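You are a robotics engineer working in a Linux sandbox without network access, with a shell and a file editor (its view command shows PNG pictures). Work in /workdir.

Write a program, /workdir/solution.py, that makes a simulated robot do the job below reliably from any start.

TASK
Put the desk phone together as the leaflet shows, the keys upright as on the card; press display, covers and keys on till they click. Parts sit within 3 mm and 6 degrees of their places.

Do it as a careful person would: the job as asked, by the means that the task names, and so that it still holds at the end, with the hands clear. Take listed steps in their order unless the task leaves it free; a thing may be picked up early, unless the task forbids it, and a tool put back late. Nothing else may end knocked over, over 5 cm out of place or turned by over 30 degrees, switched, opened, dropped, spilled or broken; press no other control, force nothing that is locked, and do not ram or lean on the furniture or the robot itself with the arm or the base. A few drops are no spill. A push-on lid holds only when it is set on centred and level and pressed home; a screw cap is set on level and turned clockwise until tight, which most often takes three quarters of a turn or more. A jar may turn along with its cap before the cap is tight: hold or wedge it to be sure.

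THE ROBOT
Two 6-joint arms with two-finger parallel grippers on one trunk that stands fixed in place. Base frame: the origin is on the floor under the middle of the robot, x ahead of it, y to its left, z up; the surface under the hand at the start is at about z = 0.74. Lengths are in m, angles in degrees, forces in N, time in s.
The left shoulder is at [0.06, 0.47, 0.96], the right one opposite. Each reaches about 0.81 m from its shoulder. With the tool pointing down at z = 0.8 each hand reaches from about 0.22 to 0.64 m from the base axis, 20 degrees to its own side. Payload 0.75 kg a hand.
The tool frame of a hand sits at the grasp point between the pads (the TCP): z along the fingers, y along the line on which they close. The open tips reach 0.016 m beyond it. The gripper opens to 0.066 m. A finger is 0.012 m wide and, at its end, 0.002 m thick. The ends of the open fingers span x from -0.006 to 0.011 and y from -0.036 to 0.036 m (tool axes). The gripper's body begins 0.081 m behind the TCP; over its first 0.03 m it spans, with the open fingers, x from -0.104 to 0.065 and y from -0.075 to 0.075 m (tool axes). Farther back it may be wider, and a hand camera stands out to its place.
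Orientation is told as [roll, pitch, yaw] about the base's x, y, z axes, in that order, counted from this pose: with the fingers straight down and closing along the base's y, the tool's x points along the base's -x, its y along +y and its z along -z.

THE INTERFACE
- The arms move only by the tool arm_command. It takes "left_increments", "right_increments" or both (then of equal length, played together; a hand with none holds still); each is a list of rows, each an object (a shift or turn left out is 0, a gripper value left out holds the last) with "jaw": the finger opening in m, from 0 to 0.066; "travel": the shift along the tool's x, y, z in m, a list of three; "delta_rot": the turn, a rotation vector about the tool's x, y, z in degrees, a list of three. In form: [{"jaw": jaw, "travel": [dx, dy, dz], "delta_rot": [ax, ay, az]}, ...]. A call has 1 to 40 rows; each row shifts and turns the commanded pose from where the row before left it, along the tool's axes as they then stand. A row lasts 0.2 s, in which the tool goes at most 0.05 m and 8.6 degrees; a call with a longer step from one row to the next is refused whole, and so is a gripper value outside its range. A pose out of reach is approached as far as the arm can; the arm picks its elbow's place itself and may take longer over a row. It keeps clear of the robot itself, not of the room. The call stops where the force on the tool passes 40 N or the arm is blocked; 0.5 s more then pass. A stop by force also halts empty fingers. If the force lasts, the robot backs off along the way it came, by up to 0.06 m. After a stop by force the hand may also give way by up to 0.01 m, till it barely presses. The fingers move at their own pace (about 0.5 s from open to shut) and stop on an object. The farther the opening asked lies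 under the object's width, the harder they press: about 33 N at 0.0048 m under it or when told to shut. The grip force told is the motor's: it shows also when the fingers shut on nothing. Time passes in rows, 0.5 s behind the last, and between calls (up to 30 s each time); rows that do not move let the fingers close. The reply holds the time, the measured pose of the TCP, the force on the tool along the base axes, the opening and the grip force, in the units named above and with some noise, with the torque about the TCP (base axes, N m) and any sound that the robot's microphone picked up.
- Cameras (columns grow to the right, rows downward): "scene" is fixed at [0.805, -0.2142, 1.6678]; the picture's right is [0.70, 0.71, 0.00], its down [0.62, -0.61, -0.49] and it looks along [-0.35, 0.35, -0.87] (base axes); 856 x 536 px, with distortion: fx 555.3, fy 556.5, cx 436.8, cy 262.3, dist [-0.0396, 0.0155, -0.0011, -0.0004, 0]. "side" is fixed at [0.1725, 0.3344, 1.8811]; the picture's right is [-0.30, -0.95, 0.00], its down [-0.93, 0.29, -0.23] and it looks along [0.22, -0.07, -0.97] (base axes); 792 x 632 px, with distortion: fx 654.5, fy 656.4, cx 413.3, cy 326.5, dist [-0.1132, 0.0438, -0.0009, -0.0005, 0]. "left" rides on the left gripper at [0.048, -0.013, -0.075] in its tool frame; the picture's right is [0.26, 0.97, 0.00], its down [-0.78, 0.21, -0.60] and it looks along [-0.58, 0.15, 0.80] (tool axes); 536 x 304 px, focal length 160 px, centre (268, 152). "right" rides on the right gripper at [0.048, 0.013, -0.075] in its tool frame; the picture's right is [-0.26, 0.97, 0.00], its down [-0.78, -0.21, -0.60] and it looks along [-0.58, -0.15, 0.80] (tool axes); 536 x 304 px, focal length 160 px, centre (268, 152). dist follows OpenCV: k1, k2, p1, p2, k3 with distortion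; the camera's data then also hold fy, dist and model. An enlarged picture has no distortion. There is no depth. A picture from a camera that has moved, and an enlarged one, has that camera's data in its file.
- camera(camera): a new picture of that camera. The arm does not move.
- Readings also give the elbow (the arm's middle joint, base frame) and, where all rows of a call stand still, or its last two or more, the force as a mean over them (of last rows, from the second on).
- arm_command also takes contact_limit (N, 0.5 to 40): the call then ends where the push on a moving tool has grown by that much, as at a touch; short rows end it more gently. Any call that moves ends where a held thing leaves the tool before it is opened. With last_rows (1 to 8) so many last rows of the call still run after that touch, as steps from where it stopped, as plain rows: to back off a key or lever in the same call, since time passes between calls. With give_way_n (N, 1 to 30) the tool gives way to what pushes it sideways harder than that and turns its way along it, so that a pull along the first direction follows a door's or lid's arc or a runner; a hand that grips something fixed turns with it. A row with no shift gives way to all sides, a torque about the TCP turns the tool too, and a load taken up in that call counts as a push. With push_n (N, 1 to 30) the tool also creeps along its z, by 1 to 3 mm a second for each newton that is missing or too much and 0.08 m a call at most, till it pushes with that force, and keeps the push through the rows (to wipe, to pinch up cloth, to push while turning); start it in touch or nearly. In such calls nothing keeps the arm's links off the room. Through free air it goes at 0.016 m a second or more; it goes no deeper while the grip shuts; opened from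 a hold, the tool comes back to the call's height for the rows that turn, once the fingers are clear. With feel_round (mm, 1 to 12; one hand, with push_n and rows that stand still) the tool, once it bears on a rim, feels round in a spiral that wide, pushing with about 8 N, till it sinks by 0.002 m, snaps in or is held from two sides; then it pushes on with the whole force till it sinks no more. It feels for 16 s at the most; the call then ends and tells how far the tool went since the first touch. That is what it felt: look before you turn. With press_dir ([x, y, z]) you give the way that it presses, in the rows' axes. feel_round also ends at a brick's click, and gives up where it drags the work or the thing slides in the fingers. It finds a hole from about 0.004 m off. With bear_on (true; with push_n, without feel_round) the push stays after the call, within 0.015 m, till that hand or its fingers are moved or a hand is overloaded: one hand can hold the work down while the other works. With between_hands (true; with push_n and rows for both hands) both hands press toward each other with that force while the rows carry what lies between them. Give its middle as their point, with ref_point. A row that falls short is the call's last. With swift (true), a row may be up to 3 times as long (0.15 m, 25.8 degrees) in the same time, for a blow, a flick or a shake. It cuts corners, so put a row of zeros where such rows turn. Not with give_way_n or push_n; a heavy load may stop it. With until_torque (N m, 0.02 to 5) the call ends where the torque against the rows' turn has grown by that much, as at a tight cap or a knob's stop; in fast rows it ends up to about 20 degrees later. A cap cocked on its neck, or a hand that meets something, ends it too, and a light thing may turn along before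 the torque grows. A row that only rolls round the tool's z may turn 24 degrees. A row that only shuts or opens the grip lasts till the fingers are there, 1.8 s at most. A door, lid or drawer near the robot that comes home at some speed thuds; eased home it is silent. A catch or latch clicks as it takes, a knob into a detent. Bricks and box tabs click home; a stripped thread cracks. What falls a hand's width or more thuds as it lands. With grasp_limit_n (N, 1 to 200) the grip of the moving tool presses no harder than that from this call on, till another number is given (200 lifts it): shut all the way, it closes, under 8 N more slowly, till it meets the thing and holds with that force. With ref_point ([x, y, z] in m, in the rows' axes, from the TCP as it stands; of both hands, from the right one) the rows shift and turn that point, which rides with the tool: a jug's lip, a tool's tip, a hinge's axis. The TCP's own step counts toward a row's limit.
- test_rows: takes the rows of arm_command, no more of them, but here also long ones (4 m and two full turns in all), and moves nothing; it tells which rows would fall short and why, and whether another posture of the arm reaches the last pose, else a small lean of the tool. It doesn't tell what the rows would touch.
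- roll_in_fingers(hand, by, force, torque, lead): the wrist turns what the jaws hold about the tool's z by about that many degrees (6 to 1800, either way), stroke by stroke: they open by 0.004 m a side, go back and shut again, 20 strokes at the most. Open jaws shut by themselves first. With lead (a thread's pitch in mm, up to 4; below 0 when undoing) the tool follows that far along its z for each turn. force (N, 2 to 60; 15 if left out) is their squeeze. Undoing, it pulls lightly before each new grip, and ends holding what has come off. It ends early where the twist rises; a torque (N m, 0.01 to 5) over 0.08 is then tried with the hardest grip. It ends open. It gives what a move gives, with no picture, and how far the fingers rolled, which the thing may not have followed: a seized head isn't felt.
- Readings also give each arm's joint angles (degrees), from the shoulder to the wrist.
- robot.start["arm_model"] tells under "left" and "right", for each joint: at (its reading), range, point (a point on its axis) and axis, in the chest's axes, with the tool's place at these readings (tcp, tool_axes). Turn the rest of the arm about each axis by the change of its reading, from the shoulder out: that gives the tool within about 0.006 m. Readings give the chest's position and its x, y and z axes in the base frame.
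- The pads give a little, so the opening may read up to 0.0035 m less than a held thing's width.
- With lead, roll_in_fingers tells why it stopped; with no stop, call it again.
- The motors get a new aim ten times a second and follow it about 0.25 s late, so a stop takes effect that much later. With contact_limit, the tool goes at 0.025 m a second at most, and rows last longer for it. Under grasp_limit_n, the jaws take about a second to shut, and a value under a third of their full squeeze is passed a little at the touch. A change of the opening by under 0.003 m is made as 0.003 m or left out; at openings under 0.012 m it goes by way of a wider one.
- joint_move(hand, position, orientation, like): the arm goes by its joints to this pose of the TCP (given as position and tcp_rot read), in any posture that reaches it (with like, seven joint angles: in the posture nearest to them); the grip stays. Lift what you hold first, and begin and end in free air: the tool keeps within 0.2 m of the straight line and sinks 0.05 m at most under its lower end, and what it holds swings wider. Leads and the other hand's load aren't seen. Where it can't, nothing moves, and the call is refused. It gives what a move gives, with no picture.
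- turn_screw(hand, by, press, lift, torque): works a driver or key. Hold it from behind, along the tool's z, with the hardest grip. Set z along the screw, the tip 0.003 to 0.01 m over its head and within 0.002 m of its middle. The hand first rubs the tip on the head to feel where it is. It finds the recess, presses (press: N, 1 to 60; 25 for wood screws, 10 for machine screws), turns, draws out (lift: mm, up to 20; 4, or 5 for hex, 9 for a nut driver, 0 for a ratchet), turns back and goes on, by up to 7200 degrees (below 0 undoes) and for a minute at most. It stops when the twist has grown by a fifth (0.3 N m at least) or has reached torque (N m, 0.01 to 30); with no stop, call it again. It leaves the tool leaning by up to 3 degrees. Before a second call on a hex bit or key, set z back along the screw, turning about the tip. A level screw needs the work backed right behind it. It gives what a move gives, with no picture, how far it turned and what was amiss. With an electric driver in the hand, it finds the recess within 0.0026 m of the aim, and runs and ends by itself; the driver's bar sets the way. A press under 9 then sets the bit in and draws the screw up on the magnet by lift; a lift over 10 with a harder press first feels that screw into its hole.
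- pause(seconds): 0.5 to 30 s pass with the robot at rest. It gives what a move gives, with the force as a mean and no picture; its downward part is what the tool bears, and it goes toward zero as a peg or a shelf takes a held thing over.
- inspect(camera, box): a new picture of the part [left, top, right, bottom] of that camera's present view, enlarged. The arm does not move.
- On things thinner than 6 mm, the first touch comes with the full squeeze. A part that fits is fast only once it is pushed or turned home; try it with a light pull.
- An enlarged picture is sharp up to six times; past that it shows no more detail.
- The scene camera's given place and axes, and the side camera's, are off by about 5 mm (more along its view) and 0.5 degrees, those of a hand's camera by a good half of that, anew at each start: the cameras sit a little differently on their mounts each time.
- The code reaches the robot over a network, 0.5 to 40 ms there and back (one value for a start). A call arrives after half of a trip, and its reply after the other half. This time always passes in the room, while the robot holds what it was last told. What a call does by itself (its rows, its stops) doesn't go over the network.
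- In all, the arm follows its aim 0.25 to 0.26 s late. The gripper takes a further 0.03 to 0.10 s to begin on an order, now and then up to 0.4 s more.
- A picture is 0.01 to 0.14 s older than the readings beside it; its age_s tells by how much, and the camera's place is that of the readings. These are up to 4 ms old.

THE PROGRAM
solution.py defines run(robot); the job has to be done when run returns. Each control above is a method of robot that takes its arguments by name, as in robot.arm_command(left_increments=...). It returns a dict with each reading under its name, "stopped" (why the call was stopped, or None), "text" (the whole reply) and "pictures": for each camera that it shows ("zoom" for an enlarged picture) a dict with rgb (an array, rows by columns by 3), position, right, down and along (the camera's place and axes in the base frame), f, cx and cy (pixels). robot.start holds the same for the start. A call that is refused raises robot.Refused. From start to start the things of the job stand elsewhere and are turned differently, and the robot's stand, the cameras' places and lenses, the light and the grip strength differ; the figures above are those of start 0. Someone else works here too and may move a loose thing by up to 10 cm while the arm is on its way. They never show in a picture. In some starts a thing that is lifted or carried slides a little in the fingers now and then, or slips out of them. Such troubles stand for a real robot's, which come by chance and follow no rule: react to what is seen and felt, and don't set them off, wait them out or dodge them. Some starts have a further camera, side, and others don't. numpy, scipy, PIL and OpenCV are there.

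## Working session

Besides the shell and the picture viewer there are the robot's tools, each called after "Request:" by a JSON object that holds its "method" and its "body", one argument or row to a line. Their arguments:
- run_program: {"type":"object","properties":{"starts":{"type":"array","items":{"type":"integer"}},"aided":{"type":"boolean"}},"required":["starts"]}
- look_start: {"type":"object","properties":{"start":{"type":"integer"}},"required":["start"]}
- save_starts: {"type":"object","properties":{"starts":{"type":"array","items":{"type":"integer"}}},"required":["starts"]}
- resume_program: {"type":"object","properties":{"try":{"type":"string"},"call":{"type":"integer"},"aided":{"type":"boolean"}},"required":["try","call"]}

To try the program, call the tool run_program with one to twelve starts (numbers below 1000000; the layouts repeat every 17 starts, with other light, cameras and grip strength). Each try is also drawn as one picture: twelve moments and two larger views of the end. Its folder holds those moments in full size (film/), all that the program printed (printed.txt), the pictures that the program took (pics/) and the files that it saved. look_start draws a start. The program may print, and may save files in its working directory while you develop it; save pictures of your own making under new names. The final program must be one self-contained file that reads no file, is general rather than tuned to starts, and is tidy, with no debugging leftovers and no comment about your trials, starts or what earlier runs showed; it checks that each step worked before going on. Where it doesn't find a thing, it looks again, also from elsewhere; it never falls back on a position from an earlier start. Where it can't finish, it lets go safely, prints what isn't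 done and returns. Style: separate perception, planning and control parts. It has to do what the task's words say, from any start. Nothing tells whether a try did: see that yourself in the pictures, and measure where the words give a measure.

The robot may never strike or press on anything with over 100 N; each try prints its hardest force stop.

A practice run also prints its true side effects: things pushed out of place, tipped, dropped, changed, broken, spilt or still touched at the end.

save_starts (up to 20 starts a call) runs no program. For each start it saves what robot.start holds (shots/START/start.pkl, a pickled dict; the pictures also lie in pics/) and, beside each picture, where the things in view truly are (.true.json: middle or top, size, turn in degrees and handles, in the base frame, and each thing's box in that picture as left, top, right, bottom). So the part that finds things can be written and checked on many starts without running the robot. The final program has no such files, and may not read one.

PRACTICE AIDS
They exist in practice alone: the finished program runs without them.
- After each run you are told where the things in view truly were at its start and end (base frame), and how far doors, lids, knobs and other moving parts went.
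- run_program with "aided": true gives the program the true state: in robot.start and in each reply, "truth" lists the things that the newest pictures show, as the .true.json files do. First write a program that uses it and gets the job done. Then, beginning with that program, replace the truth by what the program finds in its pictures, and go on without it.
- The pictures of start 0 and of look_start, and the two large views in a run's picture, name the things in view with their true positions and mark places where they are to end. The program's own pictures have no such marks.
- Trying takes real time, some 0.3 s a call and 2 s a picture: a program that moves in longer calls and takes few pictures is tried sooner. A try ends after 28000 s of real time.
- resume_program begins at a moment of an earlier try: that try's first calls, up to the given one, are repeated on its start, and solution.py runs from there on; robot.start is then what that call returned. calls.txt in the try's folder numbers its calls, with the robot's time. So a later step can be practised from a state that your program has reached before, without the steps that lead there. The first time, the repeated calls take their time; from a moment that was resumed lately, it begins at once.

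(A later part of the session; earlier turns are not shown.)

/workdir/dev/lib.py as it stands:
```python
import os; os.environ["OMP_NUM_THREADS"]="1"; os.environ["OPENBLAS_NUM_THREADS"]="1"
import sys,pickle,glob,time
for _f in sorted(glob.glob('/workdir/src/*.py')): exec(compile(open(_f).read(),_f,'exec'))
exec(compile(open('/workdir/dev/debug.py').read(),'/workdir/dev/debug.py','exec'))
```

View /workdir/view/t.jpg

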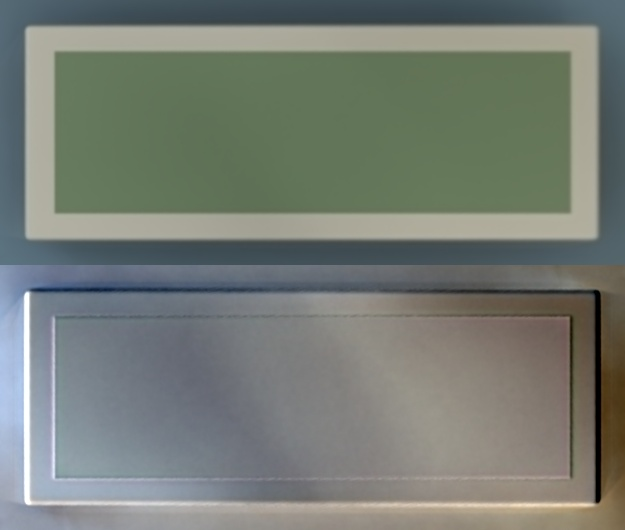

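Request:
{"method": "run_program", "body": {
  "starts": [72,73,74,75,76,77,78,79,80,81,82,83],
  "aided": true
}}

```text
start 72: the program ran to its end; ended at 1311 s after 985 calls; force stops 0; side effects: none; picture: runs/049_start72/film.png
truly, at the start (base frame, m): phone tub middle [0.436, 0.286, 0.752], turned 2.0 degrees; circuit board middle [0.337, 0.49, 0.751], turned -97.0 degrees; phone speaker middle [0.283, 0.33, 0.748], turned 14.0 degrees; hook plunger middle [0.264, 0.248, 0.757], turned 64.0 degrees; spare handset middle [0.571, 0.003, 0.758], turned -4.0 degrees; phone display middle [0.271, 0.148, 0.75], turned -96.0 degrees; cradle cover middle [0.339, 0.711, 0.749], turned 173.0 degrees; keypad cover middle [0.562, 0.583, 0.746], turned 0.0 degrees; eight keycap middle [0.51, -0.03, 0.747], turned 26.0 degrees; star keycap middle [0.511, 0.435, 0.747], turned -4.0 degrees; three keycap middle [0.44, 0.049, 0.747], turned -78.0 degrees; five keycap middle [0.305, -0.015, 0.747], turned -144.0 degrees; pound keycap middle [0.493, 0.12, 0.747], turned -21.0 degrees; one keycap middle [0.592, 0.154, 0.747], turned -132.0 degrees; seven keycap middle [0.438, -0.004, 0.747], turned 178.0 degrees; zero keycap middle [0.617, 0.297, 0.747], turned 47.0 degrees
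truly, at the end (base frame, m): phone tub middle [0.43, 0.281, 0.752], turned 1.0 degrees; circuit board middle [0.459, 0.282, 0.76], turned 1.0 degrees; phone speaker middle [0.355, 0.251, 0.754], turned 46.0 degrees; hook plunger middle [0.354, 0.299, 0.763], turned 1.0 degrees; spare handset middle [0.354, 0.28, 0.787], turned 1.0 degrees; phone display middle [0.458, 0.337, 0.761], turned -179.0 degrees; cradle cover middle [0.354, 0.279, 0.768], turned 1.0 degrees; keypad cover middle [0.459, 0.281, 0.766], turned 1.0 degrees; eight keycap middle [0.448, 0.238, 0.772], turned 1.0 degrees; star keycap middle [0.422, 0.214, 0.772], turned 1.0 degrees; three keycap middle [0.473, 0.284, 0.772], turned 2.0 degrees; five keycap middle [0.447, 0.261, 0.772], turned 1.0 degrees; pound keycap middle [0.474, 0.215, 0.772], turned 1.0 degrees; one keycap middle [0.421, 0.283, 0.772], turned 1.0 degrees; seven keycap middle [0.422, 0.237, 0.772], turned 1.0 degrees; zero keycap middle [0.448, 0.215, 0.772], turned 1.0 degrees
Setback with the board: the board has slipped out
Setback with the key 8: the key 8 can't be fitted as it is held
The phone is put together.
calls 985 t=1311 feel 8 fingertips 1 relays 3 cpu 182 snaps 15 pops 0

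start 73: the program ran to its end; ended at 1350 s after 1014 calls; force stops 0; side effects: none; picture: runs/049_start73/film.png
truly, at the start (base frame, m): phone tub middle [0.428, 0.218, 0.752], turned -87.0 degrees; circuit board middle [0.356, 0.427, 0.751], turned -90.0 degrees; phone speaker middle [0.351, 0.046, 0.748], turned -75.0 degrees; hook plunger middle [0.272, 0.29, 0.757], turned 169.0 degrees; spare handset middle [0.447, -0.251, 0.758], turned -166.0 degrees; phone display middle [0.291, 0.119, 0.75], turned -89.0 degrees; cradle cover middle [0.415, 0.662, 0.749], turned 160.0 degrees; keypad cover middle [0.574, 0.563, 0.746], turned -178.0 degrees; eight keycap middle [0.292, 0.044, 0.747], turned -75.0 degrees; star keycap middle [0.291, 0.234, 0.747], turned -159.0 degrees; three keycap middle [0.645, 0.099, 0.747], turned 172.0 degrees; five keycap middle [0.492, 0.369, 0.747], turned -158.0 degrees; pound keycap middle [0.241, 0.235, 0.747], turned -80.0 degrees; one keycap middle [0.586, 0.166, 0.747], turned 120.0 degrees; seven keycap middle [0.257, -0.118, 0.747], turned 138.0 degrees; zero keycap middle [0.551, 0.062, 0.747], turned 169.0 degrees
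truly, at the end (base frame, m): phone tub middle [0.414, 0.221, 0.752], turned -87.0 degrees; circuit board middle [0.416, 0.192, 0.76], turned -87.0 degrees; phone speaker middle [0.382, 0.295, 0.754], turned 105.0 degrees; hook plunger middle [0.43, 0.298, 0.763], turned 93.0 degrees; spare handset middle [0.41, 0.296, 0.787], turned -87.0 degrees; phone display middle [0.471, 0.195, 0.761], turned 93.0 degrees; cradle cover middle [0.41, 0.297, 0.768], turned -87.0 degrees; keypad cover middle [0.415, 0.192, 0.766], turned -87.0 degrees; eight keycap middle [0.372, 0.202, 0.772], turned -87.0 degrees; star keycap middle [0.347, 0.227, 0.772], turned -87.0 degrees; three keycap middle [0.419, 0.179, 0.772], turned -87.0 degrees; five keycap middle [0.395, 0.203, 0.772], turned -87.0 degrees; pound keycap middle [0.35, 0.175, 0.772], turned -87.0 degrees; one keycap middle [0.416, 0.231, 0.772], turned -87.0 degrees; seven keycap middle [0.37, 0.228, 0.772], turned -87.0 degrees; zero keycap middle [0.349, 0.201, 0.772], turned -87.0 degrees
Setback with the board: the board has slipped out
Setback with the key 2: the key 2 is not where it was
The phone is put together.
calls 1014 t=1350 feel 8 fingertips 2 relays 6 cpu 167 snaps 16 pops 1

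start 74: the program ran to its end; ended at 1343 s after 1015 calls; force stops 0; side effects: none; picture: runs/049_start74/film.png
truly, at the start (base frame, m): phone tub middle [0.465, 0.248, 0.752], turned 0.0 degrees; circuit board middle [0.327, 0.475, 0.751], turned -92.0 degrees; phone speaker middle [0.314, 0.351, 0.748], turned -48.0 degrees; hook plunger middle [0.328, 0.19, 0.757], turned -147.0 degrees; spare handset middle [0.297, -0.173, 0.758], turned 18.0 degrees; phone display middle [0.423, -0.093, 0.75], turned 180.0 degrees; cradle cover middle [0.367, 0.685, 0.749], turned 179.0 degrees; keypad cover middle [0.57, 0.51, 0.746], turned 4.0 degrees; eight keycap middle [0.502, -0.004, 0.747], turned 13.0 degrees; star keycap middle [0.313, 0.125, 0.747], turned 72.0 degrees; three keycap middle [0.381, -0.215, 0.747], turned 130.0 degrees; five keycap middle [0.628, 0.259, 0.747], turned 98.0 degrees; pound keycap middle [0.288, -0.057, 0.747], turned 176.0 degrees; one keycap middle [0.627, -0.017, 0.747], turned -81.0 degrees; seven keycap middle [0.601, -0.141, 0.747], turned 139.0 degrees; zero keycap middle [0.555, -0.114, 0.747], turned -145.0 degrees
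truly, at the end (base frame, m): phone tub middle [0.458, 0.245, 0.752], turned -1.0 degrees; circuit board middle [0.487, 0.244, 0.76], turned -1.0 degrees; phone speaker middle [0.381, 0.219, 0.754], turned 12.0 degrees; hook plunger middle [0.382, 0.267, 0.763], turned 179.0 degrees; spare handset middle [0.382, 0.247, 0.787], turned -1.0 degrees; phone display middle [0.488, 0.299, 0.761], turned 179.0 degrees; cradle cover middle [0.382, 0.247, 0.768], turned -1.0 degrees; keypad cover middle [0.487, 0.245, 0.766], turned -1.0 degrees; eight keycap middle [0.474, 0.201, 0.772], turned 0.0 degrees; star keycap middle [0.448, 0.179, 0.772], turned -1.0 degrees; three keycap middle [0.501, 0.247, 0.772], turned -2.0 degrees; five keycap middle [0.475, 0.224, 0.772], turned -1.0 degrees; pound keycap middle [0.5, 0.178, 0.772], turned -2.0 degrees; one keycap middle [0.449, 0.248, 0.772], turned -1.0 degrees; seven keycap middle [0.448, 0.202, 0.772], turned -2.0 degrees; zero keycap middle [0.474, 0.178, 0.772], turned -1.0 degrees
The phone is put together.
calls 1015 t=1343 feel 6 fingertips 1 relays 7 cpu 153 snaps 15 pops 0

start 75: the program ran to its end; ended at 1548 s after 1152 calls; force stops 0; side effects: none; picture: runs/049_start75/film.png
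truly, at the start (base frame, m): phone tub middle [0.494, 0.063, 0.752], turned -89.0 degrees; circuit board middle [0.415, 0.282, 0.751], turned -90.0 degrees; phone speaker middle [0.415, -0.089, 0.748], turned 164.0 degrees; hook plunger middle [0.357, -0.046, 0.757], turned 13.0 degrees; spare handset middle [0.48, -0.267, 0.758], turned 103.0 degrees; phone display middle [0.303, -0.085, 0.75], turned -98.0 degrees; cradle cover middle [0.367, 0.52, 0.749], turned 166.0 degrees; keypad cover middle [0.641, 0.417, 0.746], turned 169.0 degrees; eight keycap middle [0.565, -0.156, 0.747], turned 167.0 degrees; star keycap middle [0.307, -0.31, 0.747], turned -16.0 degrees; three keycap middle [0.558, -0.354, 0.747], turned 101.0 degrees; five keycap middle [0.679, 0.114, 0.747], turned 149.0 degrees; pound keycap middle [0.351, 0.004, 0.747], turned -111.0 degrees; one keycap middle [0.366, 0.056, 0.747], turned -97.0 degrees; seven keycap middle [0.314, 0.165, 0.747], turned 154.0 degrees; zero keycap middle [0.669, -0.222, 0.747], turned -109.0 degrees
truly, at the end (base frame, m): phone tub middle [0.489, 0.09, 0.752], turned -87.0 degrees; circuit board middle [0.492, 0.062, 0.76], turned -87.0 degrees; phone speaker middle [0.458, 0.164, 0.754], turned 107.0 degrees; hook plunger middle [0.506, 0.167, 0.763], turned 93.0 degrees; spare handset middle [0.485, 0.166, 0.787], turned -87.0 degrees; phone display middle [0.546, 0.065, 0.761], turned -87.0 degrees; cradle cover middle [0.485, 0.166, 0.768], turned -87.0 degrees; keypad cover middle [0.491, 0.061, 0.766], turned -87.0 degrees; eight keycap middle [0.447, 0.071, 0.772], turned -88.0 degrees; star keycap middle [0.423, 0.096, 0.772], turned -87.0 degrees; three keycap middle [0.495, 0.048, 0.772],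 turned -87.0 degrees; five keycap middle [0.47, 0.073, 0.772], turned -87.0 degrees; pound keycap middle [0.426, 0.044, 0.772], turned -87.0 degrees; one keycap middle [0.492, 0.1, 0.772], turned -87.0 degrees; seven keycap middle [0.446, 0.097, 0.772], turned -87.0 degrees; zero keycap middle [0.425, 0.07, 0.772], turned -87.0 degrees
Setback with the key 2: the key 2 is not where it was
Setback with the key 9: the key 9 can't be fitted as it is held
The phone is put together.
calls 1152 t=1548 feel 7 fingertips 1 relays 11 cpu 166 snaps 15 pops 0

start 76: the program ran to its end; ended at 1432 s after 1034 calls; force stops 0; side effects: none; picture: runs/049_start76/film.png
truly, at the start (base frame, m): phone tub middle [0.502, 0.171, 0.752], turned -90.0 degrees; circuit board middle [0.393, 0.404, 0.751], turned -89.0 degrees; phone speaker middle [0.316, 0.284, 0.748], turned 6.0 degrees; hook plunger middle [0.682, 0.08, 0.757], turned 43.0 degrees; spare handset middle [0.434, -0.233, 0.758], turned -90.0 degrees; phone display middle [0.343, 0.097, 0.75], turned -96.0 degrees; cradle cover middle [0.434, 0.618, 0.749], turned 103.0 degrees; keypad cover middle [0.617, 0.414, 0.746], turned -171.0 degrees; eight keycap middle [0.307, 0.224, 0.747], turned -167.0 degrees; star keycap middle [0.289, 0.003, 0.747], turned 113.0 degrees; three keycap middle [0.668, 0.151, 0.747], turned 176.0 degrees; five keycap middle [0.559, -0.079, 0.747], turned -38.0 degrees; pound keycap middle [0.354, -0.091, 0.747], turned -65.0 degrees; one keycap middle [0.638, 0.06, 0.747], turned 36.0 degrees; seven keycap middle [0.395, -0.019, 0.747], turned -116.0 degrees; zero keycap middle [0.375, 0.218, 0.747], turned 90.0 degrees
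truly, at the end (base frame, m): phone tub middle [0.506, 0.169, 0.752], turned -90.0 degrees; circuit board middle [0.506, 0.139, 0.76], turned -90.0 degrees; phone speaker middle [0.478, 0.245, 0.754], turned 125.0 degrees; hook plunger middle [0.526, 0.244, 0.763], turned -90.0 degrees; spare handset middle [0.505, 0.245, 0.787], turned -91.0 degrees; phone display middle [0.561, 0.139, 0.761], turned 90.0 degrees; cradle cover middle [0.506, 0.245, 0.768], turned -90.0 degrees; keypad cover middle [0.506, 0.14, 0.766], turned -90.0 degrees; eight keycap middle [0.463, 0.151, 0.772], turned -91.0 degrees; star keycap middle [0.44, 0.178, 0.772], turned -90.0 degrees; three keycap middle [0.509, 0.125, 0.772], turned -90.0 degrees; five keycap middle [0.486, 0.151, 0.772], turned -91.0 degrees; pound keycap middle [0.44, 0.126, 0.772], turned -90.0 degrees; one keycap middle [0.509, 0.177, 0.772], turned -91.0 degrees; seven keycap middle [0.463, 0.177, 0.772], turned -91.0 degrees; zero keycap middle [0.44, 0.152, 0.772], turned -90.0 degrees
The phone is put together.
calls 1034 t=1432 feel 7 fingertips 1 relays 8 cpu 161 snaps 15 pops 0

start 77: the program ran to its end; ended at 1382 s after 1044 calls; force stops 0; side effects: none; picture: runs/049_start77/film.png
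truly, at the start (base frame, m): phone tub middle [0.45, 0.207, 0.752], turned -90.0 degrees; circuit board middle [0.325, 0.409, 0.751], turned -87.0 degrees; phone speaker middle [0.262, 0.201, 0.748], turned 136.0 degrees; hook plunger middle [0.304, 0.281, 0.757], turned -152.0 degrees; spare handset middle [0.606, 0.047, 0.758], turned 168.0 degrees; phone display middle [0.314, -0.19, 0.75], turned -14.0 degrees; cradle cover middle [0.291, 0.595, 0.749], turned 26.0 degrees; keypad cover middle [0.547, 0.587, 0.746], turned 157.0 degrees; eight keycap middle [0.36, -0.056, 0.747], turned -93.0 degrees; star keycap middle [0.457, -0.087, 0.747], turned -106.0 degrees; three keycap middle [0.376, 0.031, 0.747], turned 159.0 degrees; five keycap middle [0.612, 0.243, 0.747], turned -94.0 degrees; pound keycap middle [0.255, 0.026, 0.747], turned -98.0 degrees; one keycap middle [0.507, -0.104, 0.747], turned 101.0 degrees; seven keycap middle [0.366, -0.123, 0.747], turned 15.0 degrees; zero keycap middle [0.444, 0.018, 0.747], turned 138.0 degrees
truly, at the end (base frame, m): phone tub middle [0.455, 0.21, 0.752], turned -91.0 degrees; circuit board middle [0.454, 0.182, 0.76], turned -91.0 degrees; phone speaker middle [0.428, 0.286, 0.754], turned -135.0 degrees; hook plunger middle [0.476, 0.286, 0.763], turned -91.0 degrees; spare handset middle [0.456, 0.286, 0.787], turned -91.0 degrees; phone display middle [0.509, 0.181, 0.761], turned -91.0 degrees; cradle cover middle [0.456, 0.286, 0.768], turned -91.0 degrees; keypad cover middle [0.455, 0.181, 0.766], turned -91.0 degrees; eight keycap middle [0.411, 0.194, 0.772], turned -91.0 degrees; star keycap middle [0.388, 0.22, 0.772], turned -91.0 degrees; three keycap middle [0.456, 0.167, 0.772], turned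 -91.0 degrees; five keycap middle [0.434, 0.194, 0.772], turned -91.0 degrees; pound keycap middle [0.387, 0.168, 0.772], turned -91.0 degrees; one keycap middle [0.457, 0.219, 0.772], turned -92.0 degrees; seven keycap middle [0.411, 0.22, 0.772], turned -91.0 degrees; zero keycap middle [0.388, 0.194, 0.772], turned -91.0 degrees
The phone is put together.
calls 1044 t=1382 feel 8 fingertips 1 relays 8 cpu 159 snaps 15 pops 0

start 78: the program ran to its end; ended at 1866 s after 1292 calls; force stops 0; side effects: none; picture: runs/049_start78/film.png
truly, at the start (base frame, m): phone tub middle [0.457, 0.078, 0.752], turned -94.0 degrees; circuit board middle [0.363, 0.322, 0.751], turned -93.0 degrees; phone speaker middle [0.254, 0.123, 0.748], turned -89.0 degrees; hook plunger middle [0.309, 0.053, 0.757], turned 123.0 degrees; spare handset middle [0.363, -0.288, 0.758], turned -169.0 degrees; phone display middle [0.295, -0.048, 0.75], turned 75.0 degrees; cradle cover middle [0.345, 0.537, 0.749], turned 136.0 degrees; keypad cover middle [0.589, 0.375, 0.746], turned 4.0 degrees; eight keycap middle [0.276, 0.202, 0.747], turned 175.0 degrees; star keycap middle [0.63, -0.074, 0.747], turned 166.0 degrees; three keycap middle [0.594, -0.213, 0.747], turned 1.0 degrees; five keycap middle [0.369, -0.106, 0.747], turned -92.0 degrees; pound keycap middle [0.451, -0.13, 0.747], turned 89.0 degrees; one keycap middle [0.258, -0.181, 0.747], turned -98.0 degrees; seven keycap middle [0.409, -0.074, 0.747], turned 79.0 degrees; zero keycap middle [0.571, -0.281, 0.747], turned 107.0 degrees
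truly, at the end (base frame, m): phone tub middle [0.465, 0.088, 0.752], turned -99.0 degrees; circuit board middle [0.461, 0.059, 0.76], turned -99.0 degrees; phone speaker middle [0.448, 0.167, 0.754], turned -4.0 degrees; hook plunger middle [0.496, 0.159, 0.763], turned -99.0 degrees; spare handset middle [0.477, 0.163, 0.787], turned -99.0 degrees; phone display middle [0.515, 0.051, 0.761], turned 82.0 degrees; cradle cover middle [0.476, 0.163, 0.768], turned -99.0 degrees; keypad cover middle [0.46, 0.059, 0.766], turned -99.0 degrees; eight keycap middle [0.42, 0.078, 0.772], turned -98.0 degrees; star keycap middle [0.401, 0.107, 0.772], turned -99.0 degrees; three keycap middle [0.461, 0.045, 0.772], turned -99.0 degrees; five keycap middle [0.442, 0.074, 0.772], turned -99.0 degrees; pound keycap middle [0.393, 0.055, 0.772], turned -98.0 degrees; one keycap middle [0.469, 0.097, 0.772], turned -99.0 degrees; seven keycap middle [0.424, 0.103, 0.772], turned -99.0 degrees; zero keycap middle [0.397, 0.081, 0.772], turned -99.0 degrees
Setback with the keypad cover: the keypad cover is not in its seat
Setback with the key 5: the key 5 can't be fitted as it is held
The phone is put together.
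calls 1292 t=1866 feel 16 fingertips 1 relays 7 cpu 221 snaps 15 pops 0

start 79: the program ran to its end; ended at 1472 s after 1128 calls; force stops 0; side effects: none; picture: runs/049_start79/film.png
truly, at the start (base frame, m): phone tub middle [0.479, 0.127, 0.752], turned -86.0 degrees; circuit board middle [0.376, 0.37, 0.751], turned -12.0 degrees; phone speaker middle [0.343, 0.132, 0.748], turned -166.0 degrees; hook plunger middle [0.642, 0.264, 0.757], turned 36.0 degrees; spare handset middle [0.384, -0.22, 0.758], turned -140.0 degrees; phone display middle [0.307, 0.042, 0.75], turned -89.0 degrees; cradle cover middle [0.433, 0.602, 0.749], turned 9.0 degrees; keypad cover middle [0.589, 0.439, 0.746], turned 1.0 degrees; eight keycap middle [0.544, -0.148, 0.747], turned -16.0 degrees; star keycap middle [0.529, -0.071, 0.747], turned 158.0 degrees; three keycap middle [0.457, -0.114, 0.747], turned -65.0 degrees; five keycap middle [0.619, -0.048, 0.747], turned -164.0 degrees; pound keycap middle [0.46, -0.017, 0.747], turned 108.0 degrees; one keycap middle [0.344, -0.097, 0.747], turned 94.0 degrees; seven keycap middle [0.322, 0.219, 0.747], turned -22.0 degrees; zero keycap middle [0.477, -0.073, 0.747], turned -29.0 degrees
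truly, at the end (base frame, m): phone tub middle [0.493, 0.121, 0.752], turned -85.0 degrees; circuit board middle [0.497, 0.092, 0.76], turned -85.0 degrees; phone speaker middle [0.458, 0.194, 0.754], turned -160.0 degrees; hook plunger middle [0.506, 0.199, 0.763], turned 95.0 degrees; spare handset middle [0.487, 0.196, 0.787], turned -85.0 degrees; phone display middle [0.551, 0.097, 0.761], turned -85.0 degrees; cradle cover middle [0.486, 0.197, 0.768], turned -85.0 degrees; keypad cover middle [0.496, 0.092, 0.766], turned -85.0 degrees; eight keycap middle [0.452, 0.1, 0.772], turned -85.0 degrees; star keycap middle [0.427, 0.124, 0.772], turned -84.0 degrees; three keycap middle [0.5, 0.079, 0.772], turned -86.0 degrees; five keycap middle [0.475, 0.102, 0.772], turned -85.0 degrees; pound keycap middle [0.432, 0.072, 0.772], turned -85.0 degrees; one keycap middle [0.496, 0.13, 0.772], turned -85.0 degrees; seven keycap middle [0.45, 0.126, 0.772], turned -85.0 degrees; zero keycap middle [0.429, 0.098, 0.772], turned -85.0 degrees
Setback with the keypad cover: the keypad cover does not click in
Setback with the key 1: the key 1 is not where it was
The phone is put together.
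calls 1128 t=1472 feel 5 fingertips 4 relays 9 cpu 154 snaps 15 pops 0

start 80: the program ran to its end; ended at 1532 s after 1122 calls; force stops 0; side effects: none; picture: runs/049_start80/film.png
truly, at the start (base frame, m): phone tub middle [0.555, 0.265, 0.752], turned 93.0 degrees; circuit board middle [0.382, 0.501, 0.751], turned -98.0 degrees; phone speaker middle [0.317, 0.294, 0.748], turned 172.0 degrees; hook plunger middle [0.304, 0.358, 0.757], turned -110.0 degrees; spare handset middle [0.442, -0.186, 0.758], turned 84.0 degrees; phone display middle [0.346, 0.158, 0.75], turned -73.0 degrees; cradle cover middle [0.4, 0.702, 0.749], turned 48.0 degrees; keypad cover middle [0.63, 0.525, 0.746], turned -1.0 degrees; eight keycap middle [0.338, -0.063, 0.747], turned -137.0 degrees; star keycap middle [0.479, -0.027, 0.747], turned -100.0 degrees; three keycap middle [0.647, -0.127, 0.747], turned -150.0 degrees; five keycap middle [0.684, 0.256, 0.747], turned -134.0 degrees; pound keycap middle [0.562, 0.081, 0.747], turned 135.0 degrees; one keycap middle [0.557, 0.122, 0.747], turned -2.0 degrees; seven keycap middle [0.41, 0.095, 0.747], turned 112.0 degrees; zero keycap middle [0.389, -0.006, 0.747], turned 147.0 degrees
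truly, at the end (base frame, m): phone tub middle [0.565, 0.262, 0.752], turned 83.0 degrees; circuit board middle [0.569, 0.291, 0.76], turned 83.0 degrees; phone speaker middle [0.585, 0.183, 0.754], turned -47.0 degrees; hook plunger middle [0.537, 0.188, 0.763], turned 83.0 degrees; spare handset middle [0.556, 0.186, 0.787], turned 83.0 degrees; phone display middle [0.515, 0.297, 0.761], turned 83.0 degrees; cradle cover middle [0.557, 0.186, 0.768], turned 83.0 degrees; keypad cover middle [0.569, 0.291, 0.766], turned 83.0 degrees; eight keycap middle [0.611, 0.274, 0.772], turned 83.0 degrees; star keycap middle [0.631, 0.245, 0.772], turned 83.0 degrees; three keycap middle [0.568, 0.305, 0.772], turned 83.0 degrees; five keycap middle [0.588, 0.276, 0.772], turned 83.0 degrees; pound keycap middle [0.637, 0.297, 0.772], turned 85.0 degrees; one keycap middle [0.562, 0.253, 0.772], turned 83.0 degrees; seven keycap middle [0.608, 0.248, 0.772], turned 84.0 degrees; zero keycap middle [0.634, 0.271, 0.772], turned 83.0 degrees
Setback with the handset: the handset has slipped out
The phone is put together.
calls 1122 t=1532 feel 7 fingertips 1 relays 7 cpu 191 snaps 15 pops 0

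start 81: the program ran to its end; ended at 1170 s after 905 calls; force stops 0; side effects: none; picture: runs/049_start81/film.png
truly, at the start (base frame, m): phone tub middle [0.51, 0.315, 0.752], turned -88.0 degrees; circuit board middle [0.401, 0.529, 0.751], turned -85.0 degrees; phone speaker middle [0.344, 0.343, 0.748], turned 102.0 degrees; hook plunger middle [0.644, 0.43, 0.757], turned -80.0 degrees; spare handset middle [0.545, -0.104, 0.758], turned -36.0 degrees; phone display middle [0.407, -0.019, 0.75], turned -47.0 degrees; cradle cover middle [0.388, 0.717, 0.749], turned -136.0 degrees; keypad cover middle [0.597, 0.566, 0.746], turned -4.0 degrees; eight keycap middle [0.492, 0.174, 0.747], turned -92.0 degrees; star keycap middle [0.376, 0.124, 0.747], turned -164.0 degrees; three keycap middle [0.616, 0.157, 0.747], turned 0.0 degrees; five keycap middle [0.364, 0.262, 0.747], turned -122.0 degrees; pound keycap middle [0.525, 0.026, 0.747], turned 109.0 degrees; one keycap middle [0.571, 0.095, 0.747], turned 114.0 degrees; seven keycap middle [0.308, 0.108, 0.747], turned -59.0 degrees; zero keycap middle [0.67, 0.356, 0.747], turned -148.0 degrees
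truly, at the end (base frame, m): phone tub middle [0.533, 0.303, 0.752], turned -85.0 degrees; circuit board middle [0.535, 0.273, 0.76], turned -85.0 degrees; phone speaker middle [0.498, 0.376, 0.754], turned 48.0 degrees; hook plunger middle [0.546, 0.38, 0.763], turned -85.0 degrees; spare handset middle [0.526, 0.378, 0.787], turned -85.0 degrees; phone display middle [0.59, 0.278, 0.761], turned -85.0 degrees; cradle cover middle [0.526, 0.379, 0.768], turned -85.0 degrees; keypad cover middle [0.535, 0.274, 0.766], turned -85.0 degrees; eight keycap middle [0.491, 0.282, 0.772], turned -85.0 degrees; star keycap middle [0.466, 0.306, 0.772], turned -86.0 degrees; three keycap middle [0.539, 0.26, 0.772], turned -85.0 degrees; five keycap middle [0.514, 0.284, 0.772], turned -86.0 degrees; pound keycap middle [0.47, 0.254, 0.772], turned -86.0 degrees; one keycap middle [0.535, 0.312, 0.772], turned -85.0 degrees; seven keycap middle [0.489, 0.308, 0.772], turned -85.0 degrees; zero keycap middle [0.468, 0.28, 0.772], turned -86.0 degrees
The phone is put together.
calls 905 t=1170 feel 10 fingertips 1 relays 2 cpu 139 snaps 15 pops 0

start 82: the program ran to its end; ended at 1346 s after 1017 calls; force stops 0; side effects: none; picture: runs/049_start82/film.png
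truly, at the start (base frame, m): phone tub middle [0.495, 0.25, 0.752], turned -90.0 degrees; circuit board middle [0.388, 0.511, 0.751], turned -3.0 degrees; phone speaker middle [0.374, 0.033, 0.748], turned 143.0 degrees; hook plunger middle [0.345, 0.089, 0.757], turned -104.0 degrees; spare handset middle [0.38, -0.152, 0.758], turned 178.0 degrees; phone display middle [0.329, 0.165, 0.75], turned -131.0 degrees; cradle cover middle [0.445, 0.694, 0.749], turned 106.0 degrees; keypad cover middle [0.602, 0.513, 0.746], turned -102.0 degrees; eight keycap middle [0.442, 0.063, 0.747], turned -118.0 degrees; star keycap middle [0.662, 0.294, 0.747], turned -11.0 degrees; three keycap middle [0.505, 0.03, 0.747], turned 69.0 degrees; five keycap middle [0.409, 0.11, 0.747], turned 108.0 degrees; pound keycap middle [0.456, -0.073, 0.747], turned -83.0 degrees; one keycap middle [0.306, 0.372, 0.747], turned -162.0 degrees; seven keycap middle [0.685, 0.369, 0.747], turned 139.0 degrees; zero keycap middle [0.537, 0.091, 0.747], turned 53.0 degrees
truly, at the end (base frame, m): phone tub middle [0.529, 0.243, 0.752], turned -92.0 degrees; circuit board middle [0.528, 0.213, 0.76], turned -92.0 degrees; phone speaker middle [0.503, 0.319, 0.754], turned -121.0 degrees; hook plunger middle [0.551, 0.318, 0.763], turned -92.0 degrees; spare handset middle [0.531, 0.319, 0.787], turned -92.0 degrees; phone display middle [0.583, 0.211, 0.761], turned 88.0 degrees; cradle cover middle [0.531, 0.319, 0.768], turned -92.0 degrees; keypad cover middle [0.528, 0.214, 0.766], turned -92.0 degrees; eight keycap middle [0.485, 0.227, 0.772], turned -92.0 degrees; star keycap middle [0.463, 0.254, 0.772], turned -92.0 degrees; three keycap middle [0.53, 0.199, 0.772], turned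 -92.0 degrees; five keycap middle [0.508, 0.226, 0.772], turned -92.0 degrees; pound keycap middle [0.461, 0.202, 0.772], turned -93.0 degrees; one keycap middle [0.532, 0.251, 0.772], turned -93.0 degrees; seven keycap middle [0.486, 0.253, 0.772], turned -92.0 degrees; zero keycap middle [0.462, 0.228, 0.772], turned -92.0 degrees
Setback with the speaker: the speaker is not in its seat
Setback with the key 4: the key 4 is not where it was
The phone is put together.
calls 1017 t=1346 feel 9 fingertips 1 relays 4 cpu 167 snaps 15 pops 0

start 83: the program ran to its end; ended at 1699 s after 1317 calls; force stops 0; side effects: none; picture: runs/049_start83/film.png
truly, at the start (base frame, m): phone tub middle [0.587, 0.164, 0.752], turned -168.0 degrees; circuit board middle [0.412, 0.391, 0.751], turned -88.0 degrees; phone speaker middle [0.412, -0.018, 0.748], turned -41.0 degrees; hook plunger middle [0.424, -0.154, 0.757], turned 111.0 degrees; spare handset middle [0.453, -0.297, 0.758], turned 139.0 degrees; phone display middle [0.322, 0.104, 0.75], turned -116.0 degrees; cradle cover middle [0.417, 0.595, 0.749], turned -80.0 degrees; keypad cover middle [0.596, 0.406, 0.746], turned -2.0 degrees; eight keycap middle [0.475, -0.174, 0.747], turned 105.0 degrees; star keycap middle [0.527, -0.082, 0.747], turned -44.0 degrees; three keycap middle [0.357, -0.119, 0.747], turned -66.0 degrees; five keycap middle [0.515, -0.163, 0.747], turned 85.0 degrees; pound keycap middle [0.553, -0.03, 0.747], turned -40.0 degrees; one keycap middle [0.402, 0.051, 0.747], turned -38.0 degrees; seven keycap middle [0.485, -0.057, 0.747], turned 152.0 degrees; zero keycap middle [0.464, -0.119, 0.747], turned 85.0 degrees
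truly, at the end (base frame, m): phone tub middle [0.581, 0.177, 0.752], turned -161.0 degrees; circuit board middle [0.553, 0.167, 0.76], turned -161.0 degrees; phone speaker middle [0.643, 0.228, 0.754], turned 2.0 degrees; hook plunger middle [0.659, 0.183, 0.763], turned -161.0 degrees; spare handset middle [0.653, 0.202, 0.787], turned -161.0 degrees; phone display middle [0.571, 0.115, 0.761], turned 19.0 degrees; cradle cover middle [0.652, 0.202, 0.768], turned -161.0 degrees; keypad cover middle [0.553, 0.167, 0.766], turned -161.0 degrees; eight keycap middle [0.55, 0.212, 0.772], turned -161.0 degrees; star keycap middle [0.567, 0.242, 0.772], turned -161.0 degrees; three keycap middle [0.541, 0.16, 0.772], turned -161.0 degrees; five keycap middle [0.558, 0.19, 0.772], turned -161.0 degrees; pound keycap middle [0.518, 0.225, 0.772], turned -161.0 degrees; one keycap middle [0.59, 0.177, 0.772], turned -161.0 degrees; seven keycap middle [0.575, 0.22, 0.772], turned -161.0 degrees; zero keycap middle [0.543, 0.233, 0.772], turned -160.0 degrees
Setback with the key *: the fingers keep sinking too deep
Setback with the key *: the fingers keep sinking too deep
Setback with the key 0: the fingers keep sinking too deep
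Setback with the key 0: the fingers keep sinking too deep
The phone is put together.
calls 1317 t=1699 feel 10 fingertips 2 relays 11 cpu 172 snaps 15 pops 0
```

```bash
cd /workdir; f=runs/049_start83/log.txt; a=$(grep -n "checkpoint key 9" $f | cut -d: -f1); sed -n "$a,\$p" $f | grep -v "group\|play\|  read\|held \|down \[\|phone 0" | cut -c1-150 | head -90
```

```text
873 == checkpoint key 9 t=1135
873 PLAN key * right [309.  61.] cost 17.3 w19 lean -20 at [531. -84.] yaw 46
876 lying key * 0.79 [0.0 0.2 -0.2|-0.2 0.0 -0.1]
878 lying key * 0.75 [0.0 -0.1 0.2|-0.2 -0.1 -0.3]
882     again -6.5
888     again -6.5
893     again -6.7
897     again -6.7
901     again -6.6
906     again -6.2
907 TROUBLE the fingers keep sinking too deep 
907 == checkpoint trouble0 t=1178
907 PLAN key * right [309.  61.] cost 17.3 w19 lean -20 at [531. -83.] yaw 46
909 lying key * 0.79 [0.1 -0.1 0.0|-0.2 -0.0 -0.2]
911 lying key * 0.76 [-0.0 -0.2 0.1|-0.1 -0.1 -0.1]
913     again -6.8
919     again -6.8
924     again -6.9
930     again -6.7
935     again -6.9
941     again -3.3
942 TROUBLE the fingers keep sinking too deep 
942 == checkpoint trouble1 t=1216
942 PLAN key 0 right [309.   1.] cost 15.2 w19 lean 10 at [ 468. -121.] yaw 175
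944 lying key 0 0.83 [1.1 -1.5 0.7|-0.1 0.0 -0.7]
946 lying key 0 0.77 [0.0 0.2 -1.1|-0.1 -0.2 0.2]
950     again -6.6
956     again -6.8
962     again -6.6
968     again -6.6
974     again -6.7
979     again -6.6
980 TROUBLE the fingers keep sinking too deep 
980 == checkpoint trouble2 t=1258
980 PLAN key 0 right [309.   1.] cost 15.2 w19 lean 10 at [ 470. -120.] yaw 174
982 lying key 0 0.83 [-0.4 -0.0 0.7|-0.1 -0.0 -0.6]
984 lying key 0 0.78 [0.0 0.3 -0.6|-0.1 0.0 0.2]
988     again -7.1
992     again -7.2
998     again -7.1
1004     again -7.0
1009     again -7.1
1013     again -4.6
1014 TROUBLE the fingers keep sinking too deep 
1014 == checkpoint trouble3 t=1293
1014 PLAN key # right [309.  61.] cost 18.6 w19 lean 28 at [556. -32.] yaw -130
1017 lying key # 0.83 [0.1 1.8 0.2|-0.1 -0.3 -0.0]
1019 lying key # 0.78 [-0.4 0.3 -0.2|-0.1 -0.2 0.1]
1024     again -5.7
1028     again -5.8
1032 grip key # open 37 [-0.2 -0.2  0.7] [ 0.1  0.1 -0.2] gap 18.2
1037 set down left 1.2 [2.2 7.2 -0.8|0.8 0.0 -0.2]
1040 PLAN key # left home cost 5.8 w19 lean 0 at [311.  68.] yaw -90
1043 lying key # 0.78 [2.5 4.7 1.9|-0.1 -0.1 1.0]
1045 lying key # 0.76 [-0.2 0.2 1.8|-0.2 -0.0 0.1]
1050 grip key # open 37 [ 1.  -0.2  0.1] [ 0.1  0.3 -0.2] gap 18.2
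1054     can seat: deeper -0.3 clear 1.2
1055   near [-1.7 -0.5 11.6|0.2 0.2 0.2]
1062   lined up [-0.3 0.1 6.7|0.5 0.5 -0.2]
1066   sunk [-0.6 0.8 6.1|0.1 -0.0 0.1] height 6.1 TRUE [ 42.  -66.5] yaw -1 tilt 1 z [31. 46.]
1066   feel
1069   sunk [-0.5 1.4 1.0|0.5 0.7 0.1] height 1.0 TRUE [ 42.  -66.5] yaw 0 tilt 2 z [25. 41.]
1076   ! heard: snap
1076   pushes 7 [ 1.6 -1.8  9. ] True
1082 SEAT key # 0.78 [-0.0 0.4 1.9|-0.6 -1.1 -0.1] TRUE [ 42.9 -66.8] yaw 0 tilt 0 z [24. 39.]
1082 == checkpoint key # t=1387
1082 PLAN key * right [309.  61.] cost 17.0 w19 lean -20 at [531. -84.] yaw 46
1087 lying key * 0.8 [-0.1 -0.1 0.1|-0.2 0.0 -0.3]
1089 lying key * 0.76 [-0.1 -0.5 -0.3|-0.2 -0.1 -0.2]
1092 grip key * open 37 [-0.5  0.2 -0.7] [-0.1 -0.   0.2] gap 18.2
1097 set down left 0.1 [-1.0 0.3 -1.9|-0.0 0.5 0.1]
1100 PLAN key * left home cost 6.4 w19 lean 0 at [308.  61.] yaw -90
1103 lying key * 0.78 [3.0 1.4 1.6|0.3 -0.1 -0.1]
1105 lying key * 0.72 [0.2 0.1 0.6|0.2 -0.0 -0.1]
1111 grip key * open 37 [-1.4  1.4 -1.4] [-0.4 -0.7 -0.4] gap 18.4
1115     can seat: deeper 2.2 clear 0.7
1116   near [0.1 0.2 11.5|0.2 -0.2 0.2]
1120   lined up [-0.8 0.7 9.6|0.5 0.3 -0.1]
1125   sunk [-0.5 0.6 0.3|0.2 0.3 0.1] height 0.3 TRUE [-10.2 -65.7] yaw -1 tilt 2 z [26. 41.]
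1131   ! heard: snap
1131   pushes 6 [ 7.2 -2.9 17.9] True
1137 SEAT key * 0.79 [0.0 0.2 0.8|-0.6 -0.1 -0.1] TRUE [ -8.1 -66.2] yaw 0 tilt 0 z [24. 39.]
1137 == checkpoint key * t=1464
1137 PLAN key 0 right [309.   1.] cost 15.6 w16 lean 10 at [ 469. -120.] yaw -97
1140 lying key 0 0.76 [0.5 0.9 0.2|-0.1 -0.2 -1.3]
1142 lying key 0 0.71 [-0.3 -0.1 -0.2|0.1 -0.2 -0.1]
1146 grip key 0 open 34 [ 0.9 -0.4 -0.3] [ 0.1  0.  -0. ] gap 15.4
1151 set down left 0.3 [4.9 -0.8 -1.7|0.5 -0.5 -0.1]
1154 PLAN key 0 left home cost 6.9 w16 lean 10 at [310.   6.] yaw 90
1157 lying key 0 0.77 [0.3 -0.6 3.3|-0.0 0.1 0.5]
```

```bash
cd /workdir; f=runs/049_start79/log.txt; a=$(grep -n "PLAN keypad" $f | head -1| cut -d: -f1); b=$(grep -n "checkpoint keypad" $f | cut -d: -f1); sed -n "$a,${b}p" $f | grep -v "group\|play\|  read" | cut -c1-150
```

```text
307 PLAN keypad cover left home cost 12.7 w48 lean 10 at [588. 436.] yaw -89
309 lying keypad cover 0.86 [1.0 -0.0 0.5|-0.1 -0.3 0.0]
309     reverse 0.44
311 lying keypad cover 0.85 [-0.3 0.0 -0.1|-0.0 0.0 -0.0]
313     again -1.8
319 grip keypad cover open 66 [ 0.2  0.1 -1.3] [-0.1  0.1  0. ] gap 47.1
322 held keypad cover 0.8 [-0.1 -0.2 0.2|0.1 0.2 -0.1]
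323 phone 0.8 427 [-0.1 -0.2 0.9|-0.1 -0.1 0.0]
323     can seat: deeper 1.4 clear 1.8
325   near [0.3 -1.0 12.5|-0.2 0.1 0.2]
326 held keypad cover 0.83 [-0.1 0.1 0.0|0.0 -0.1 0.1]
326 phone 0.77 215 [-0.1 -0.2 1.0|-0.1 -0.1 -0.1]
332   lined up [-0.5 -0.2 6.3|0.1 -0.0 -0.0]
333     down [-1.1 -0.7 6.2|0.0 0.2 -0.0]
334     down [1.6 2.3 4.5|0.3 -0.3 -0.1]
337 held keypad cover 0.84 [0.0 -0.3 -0.1|-0.3 -0.0 -0.1]
337   sunk [1.3 2.0 5.5|-0.0 -0.2 -0.1] height 5.5 TRUE [30.2  1.9] yaw 0 tilt 0 z [24. 38.]
337   feel
338   ! stopped in row 2 (left hand): it sank and bears again, or is held from two sides; the commanded pose is now the measured one
340 held keypad cover 0.84 [0.0 -0.2 1.2|-1.8 0.3 -0.2]
340   sunk [0.3 0.5 2.2|-0.1 0.7 0.3] height 2.2 TRUE [29.1 -0. ] yaw 0 tilt 1 z [20. 36.]
346 phone 0.72 736 [1.7 -1.5 1.9|-0.4 0.2 0.4]
346 SEAT keypad cover 0.84 [0.4 0.6 3.3|2.1 0.8 -0.8] TRUE [30.2  1.9] yaw 0 tilt 2 z [19. 41.]
350 phone 0.77 396 [-1.7 1.9 0.8|0.0 0.3 0.4]
356   fingertips left [-2.0 0.9 -2.7|-0.2 -0.2 0.0]
363   pushes 7 [ 1.1 -1.6 36.9] False
367 phone 0.78 422 [0.6 -0.5 0.9|-0.1 0.4 0.0]
372   fingertips left [-2.0 -0.1 -2.8|0.1 -0.6 -0.3]
378   pushes 6 [ 3.9 -3.6 34.5] False
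382 phone 0.78 421 [0.6 -0.5 1.2|-0.0 0.4 0.1]
387   fingertips left [-2.3 0.0 -2.3|-0.0 -0.4 0.1]
393   pushes 6 [ 5.6 -5.8 34.2] False
395 TROUBLE the keypad cover does not click in 
395 == checkpoint trouble0 t=485
395 PLAN keypad cover left home cost 11.3 w48 lean 20 at [483.  94.] yaw -175
397 lying keypad cover 0.84 [2.1 1.7 5.2|1.6 0.8 -1.5]
397     reverse 0.51
399 lying keypad cover 0.82 [0.1 -0.2 0.2|0.2 -0.0 -0.1]
403 grip keypad cover open 54 [ 0.3 -0.1  0.3] [-0.2 -0.2  0.1] gap 47.1
405   LIFT [2.9 0.9 13.5|1.4 1.4 -1.1] [((0.56), '[3.2 -4.5 11.5|0.3 1.9 -0.5]'), ((0.44), '[-0.9 1.5 -1.2|0.0 0.9 -0.4]')]
407   LIFT [6.5 3.2 29.9|2.4 0.2 -1.7] [((0.57), '[4.6 1.5 24.5|1.1 2.5 -1.9]'), ((0.33), '[-0.8 1.0 5.2|0.1 0.8 1.5]')]
409 held keypad cover 0.79 [-0.1 0.2 -0.1|-0.1 -0.2 -0.1]
410 phone 0.79 472 [-0.0 -0.5 0.9|-0.2 0.3 -0.8]
410     can seat: deeper -0.1 clear 2.9
412   near [-0.5 -1.2 11.0|-0.2 0.3 0.1]
413 held keypad cover 0.78 [-0.1 -0.1 -0.2|0.1 0.0 -0.1]
413 phone 0.83 182 [0.0 0.4 0.9|-0.1 0.2 -0.1]
415   lined up [-0.1 0.1 8.6|-0.0 -0.1 -0.1]
416     down [-0.4 -0.0 5.5|-0.1 0.0 -0.2]
417     down [1.2 0.8 1.5|0.1 -0.3 0.1]
420 held keypad cover 0.8 [0.0 -0.1 0.3|-0.3 0.2 0.1]
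420   sunk [1.2 0.9 1.4|0.4 0.1 0.2] height 1.4 TRUE [29.1  1. ] yaw 0 tilt 0 z [20. 34.]
426 phone 0.79 685 [1.2 -1.5 1.6|-0.5 0.1 0.2]
426 SEAT keypad cover 0.86 [-0.4 -0.1 0.4|0.6 -0.4 -0.1] TRUE [29.1  1. ] yaw 0 tilt 0 z [20. 33.]
428 phone 0.83 405 [-1.0 1.7 1.0|0.2 0.4 0.4]
434   fingertips left [-0.4 -0.9 0.8|0.1 -0.3 -0.0]
439   ! heard: snap
439   pushes 5 [ 6.7 -3.6 20.1] True
441 == checkpoint keypad cover t=536
```

```bash
cd /workdir; cat dev/p1.py; python3 dev/p1.py 049_start83 876 907 | cut -c1-200
```

```text
from lib import *
run,a,b=sys.argv[1],int(sys.argv[2]),int(sys.argv[3])
f=open(f'runs/{run}/calls.pkl','rb')
while True:
    try: n,name,k,out=pickle.load(f)
    except EOFError: break
    if a<=n<=b and name=='arm_command':
        side=[s for s in('left','right') if s+'_increments' in k][0]
        rows=k[side+'_increments']
        print(n,side,len(rows),rows[0].get('jaw'),np.array(out[side+'_position'])*1000,out[side+'_tcp_rot'],'gap',out[side+'_finger_gap'],'F',out[side+'_contact_force'],out.get('heard'), {a:b for a,b in k.items() if 'incre' not in a})
        if out.get('heard') and 'pop' in str(out.get('heard')): print('    TEXT', [l for l in out['text'].splitlines() if 'pop' in l])
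877 right 3 0.037 [525.5 -85.1 767.9] [-1.0, -18.1, 49.8] gap 0.037 F [-0.9, -1.4, 2.2] None {}
879 right 2 None [524.3 -86.3 756.2] [-0.9, -17.6, 49.2] gap 0.0368 F [-8.4, -5.8, 4.9] None {}
880 right 1 None [524.4 -86.2 756.3] [-0.9, -17.7, 49.1] gap 0.037 F [-7.0, -6.0, 5.1] None {}
881 right 1 None [524.7 -86.  756.2] [-1.0, -17.7, 49.2] gap 0.0368 F [-7.7, -6.6, 4.7] None {}
882 right 1 None [524.6 -85.7 756.3] [-1.1, -17.8, 49.3] gap 0.037 F [-6.3, -5.5, 4.1] None {}
883 right 4 None [522.3 -87.6 764.8] [-0.9, -16.7, 49.4] gap 0.037 F [-1.3, -0.7, -2.7] None {}
884 right 3 None [526.8 -83.4 767. ] [-1.4, -18.4, 49.4] gap 0.037 F [4.7, 3.4, -2.4] None {}
885 right 1 None [533.9 -88.9 767.5] [-1.6, -19.0, 49.1] gap 0.037 F [6.4, 5.2, -1.1] None {}
886 right 1 None [527.8 -84.3 767.1] [-1.5, -18.5, 49.6] gap 0.037 F [3.4, 3.3, -2.2] None {}
887 right 1 None [527.3 -83.3 767.3] [-1.4, -18.6, 49.6] gap 0.037 F [1.6, 1.4, -2.2] None {}
888 right 2 None [525.6 -85.1 756.3] [-1.3, -18.0, 49.6] gap 0.037 F [1.6, 2.0, 3.3] None {}
889 right 5 None [524.2 -85.2 767.9] [-1.2, -17.5, 49.7] gap 0.037 F [3.0, 2.2, -3.2] None {}
890 right 2 None [532.6 -89.8 769. ] [-1.4, -18.6, 48.9] gap 0.037 F [5.0, 4.1, -1.0] None {}
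891 right 1 None [528.7 -84.  769.3] [-1.5, -18.8, 49.3] gap 0.037 F [3.8, 2.3, -1.6] None {}
892 right 1 None [529.2 -82.9 770. ] [-1.6, -19.1, 49.7] gap 0.037 F [4.4, 4.4, -0.9] None {}
893 right 2 None [525.7 -85.1 756.1] [-1.4, -18.0, 49.7] gap 0.037 F [-5.0, -4.2, 4.3] None {}
894 right 5 None [530.1 -92.2 767.1] [-1.0, -17.7, 48.7] gap 0.037 F [2.5, 3.3, -3.1] None {}
895 right 3 None [527.3 -84.5 768.3] [-1.1, -18.5, 49.1] gap 0.037 F [2.8, 3.1, -1.3] None {}
896 right 1 None [528.7 -82.7 769.2] [-1.2, -19.1, 49.2] gap 0.037 F [2.0, 1.4, -1.4] None {}
897 right 2 None [525.6 -84.5 756.1] [-1.0, -18.1, 49.4] gap 0.037 F [-4.9, -4.8, 4.9] None {}
898 right 5 None [523.2 -85.9 766.2] [-0.9, -17.2, 49.4] gap 0.037 F [0.4, 0.1, -2.8] None {}
899 right 3 None [532.5 -89.2 768.1] [-1.2, -18.8, 48.6] gap 0.037 F [6.7, 5.8, -1.7] None {}
900 right 1 None [528.  -83.  768.4] [-1.2, -18.9, 49.1] gap 0.037 F [4.2, 3.0, -1.3] None {}
901 right 2 None [525.  -85.5 756.2] [-1.1, -17.8, 49.0] gap 0.037 F [-3.7, -4.5, 6.2] None {}
902 right 5 None [530.9 -91.3 769.7] [-1.1, -18.1, 48.8] gap 0.037 F [6.0, 5.5, -3.3] None {}
903 right 3 None [526.8 -83.7 770.5] [-1.2, -18.6, 49.2] gap 0.037 F [-1.2, -0.5, -2.2] None {}
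904 right 1 None [534.4 -88.9 771.6] [-1.5, -19.4, 48.9] gap 0.037 F [2.3, 2.2, -0.2] None {}
905 right 1 None [529.4 -82.2 771.4] [-1.4, -19.4, 49.3] gap 0.037 F [0.4, 0.1, -0.9] None {}
906 right 2 None [525.4 -84.9 756.6] [-1.2, -18.0, 49.2] gap 0.037 F [-3.8, -3.5, 1.8] None {}
907 right 4 None [530.  -91.8 767.5] [-1.1, -17.7, 48.7] gap 0.037 F [3.9, 1.7, -3.2] None {}
```

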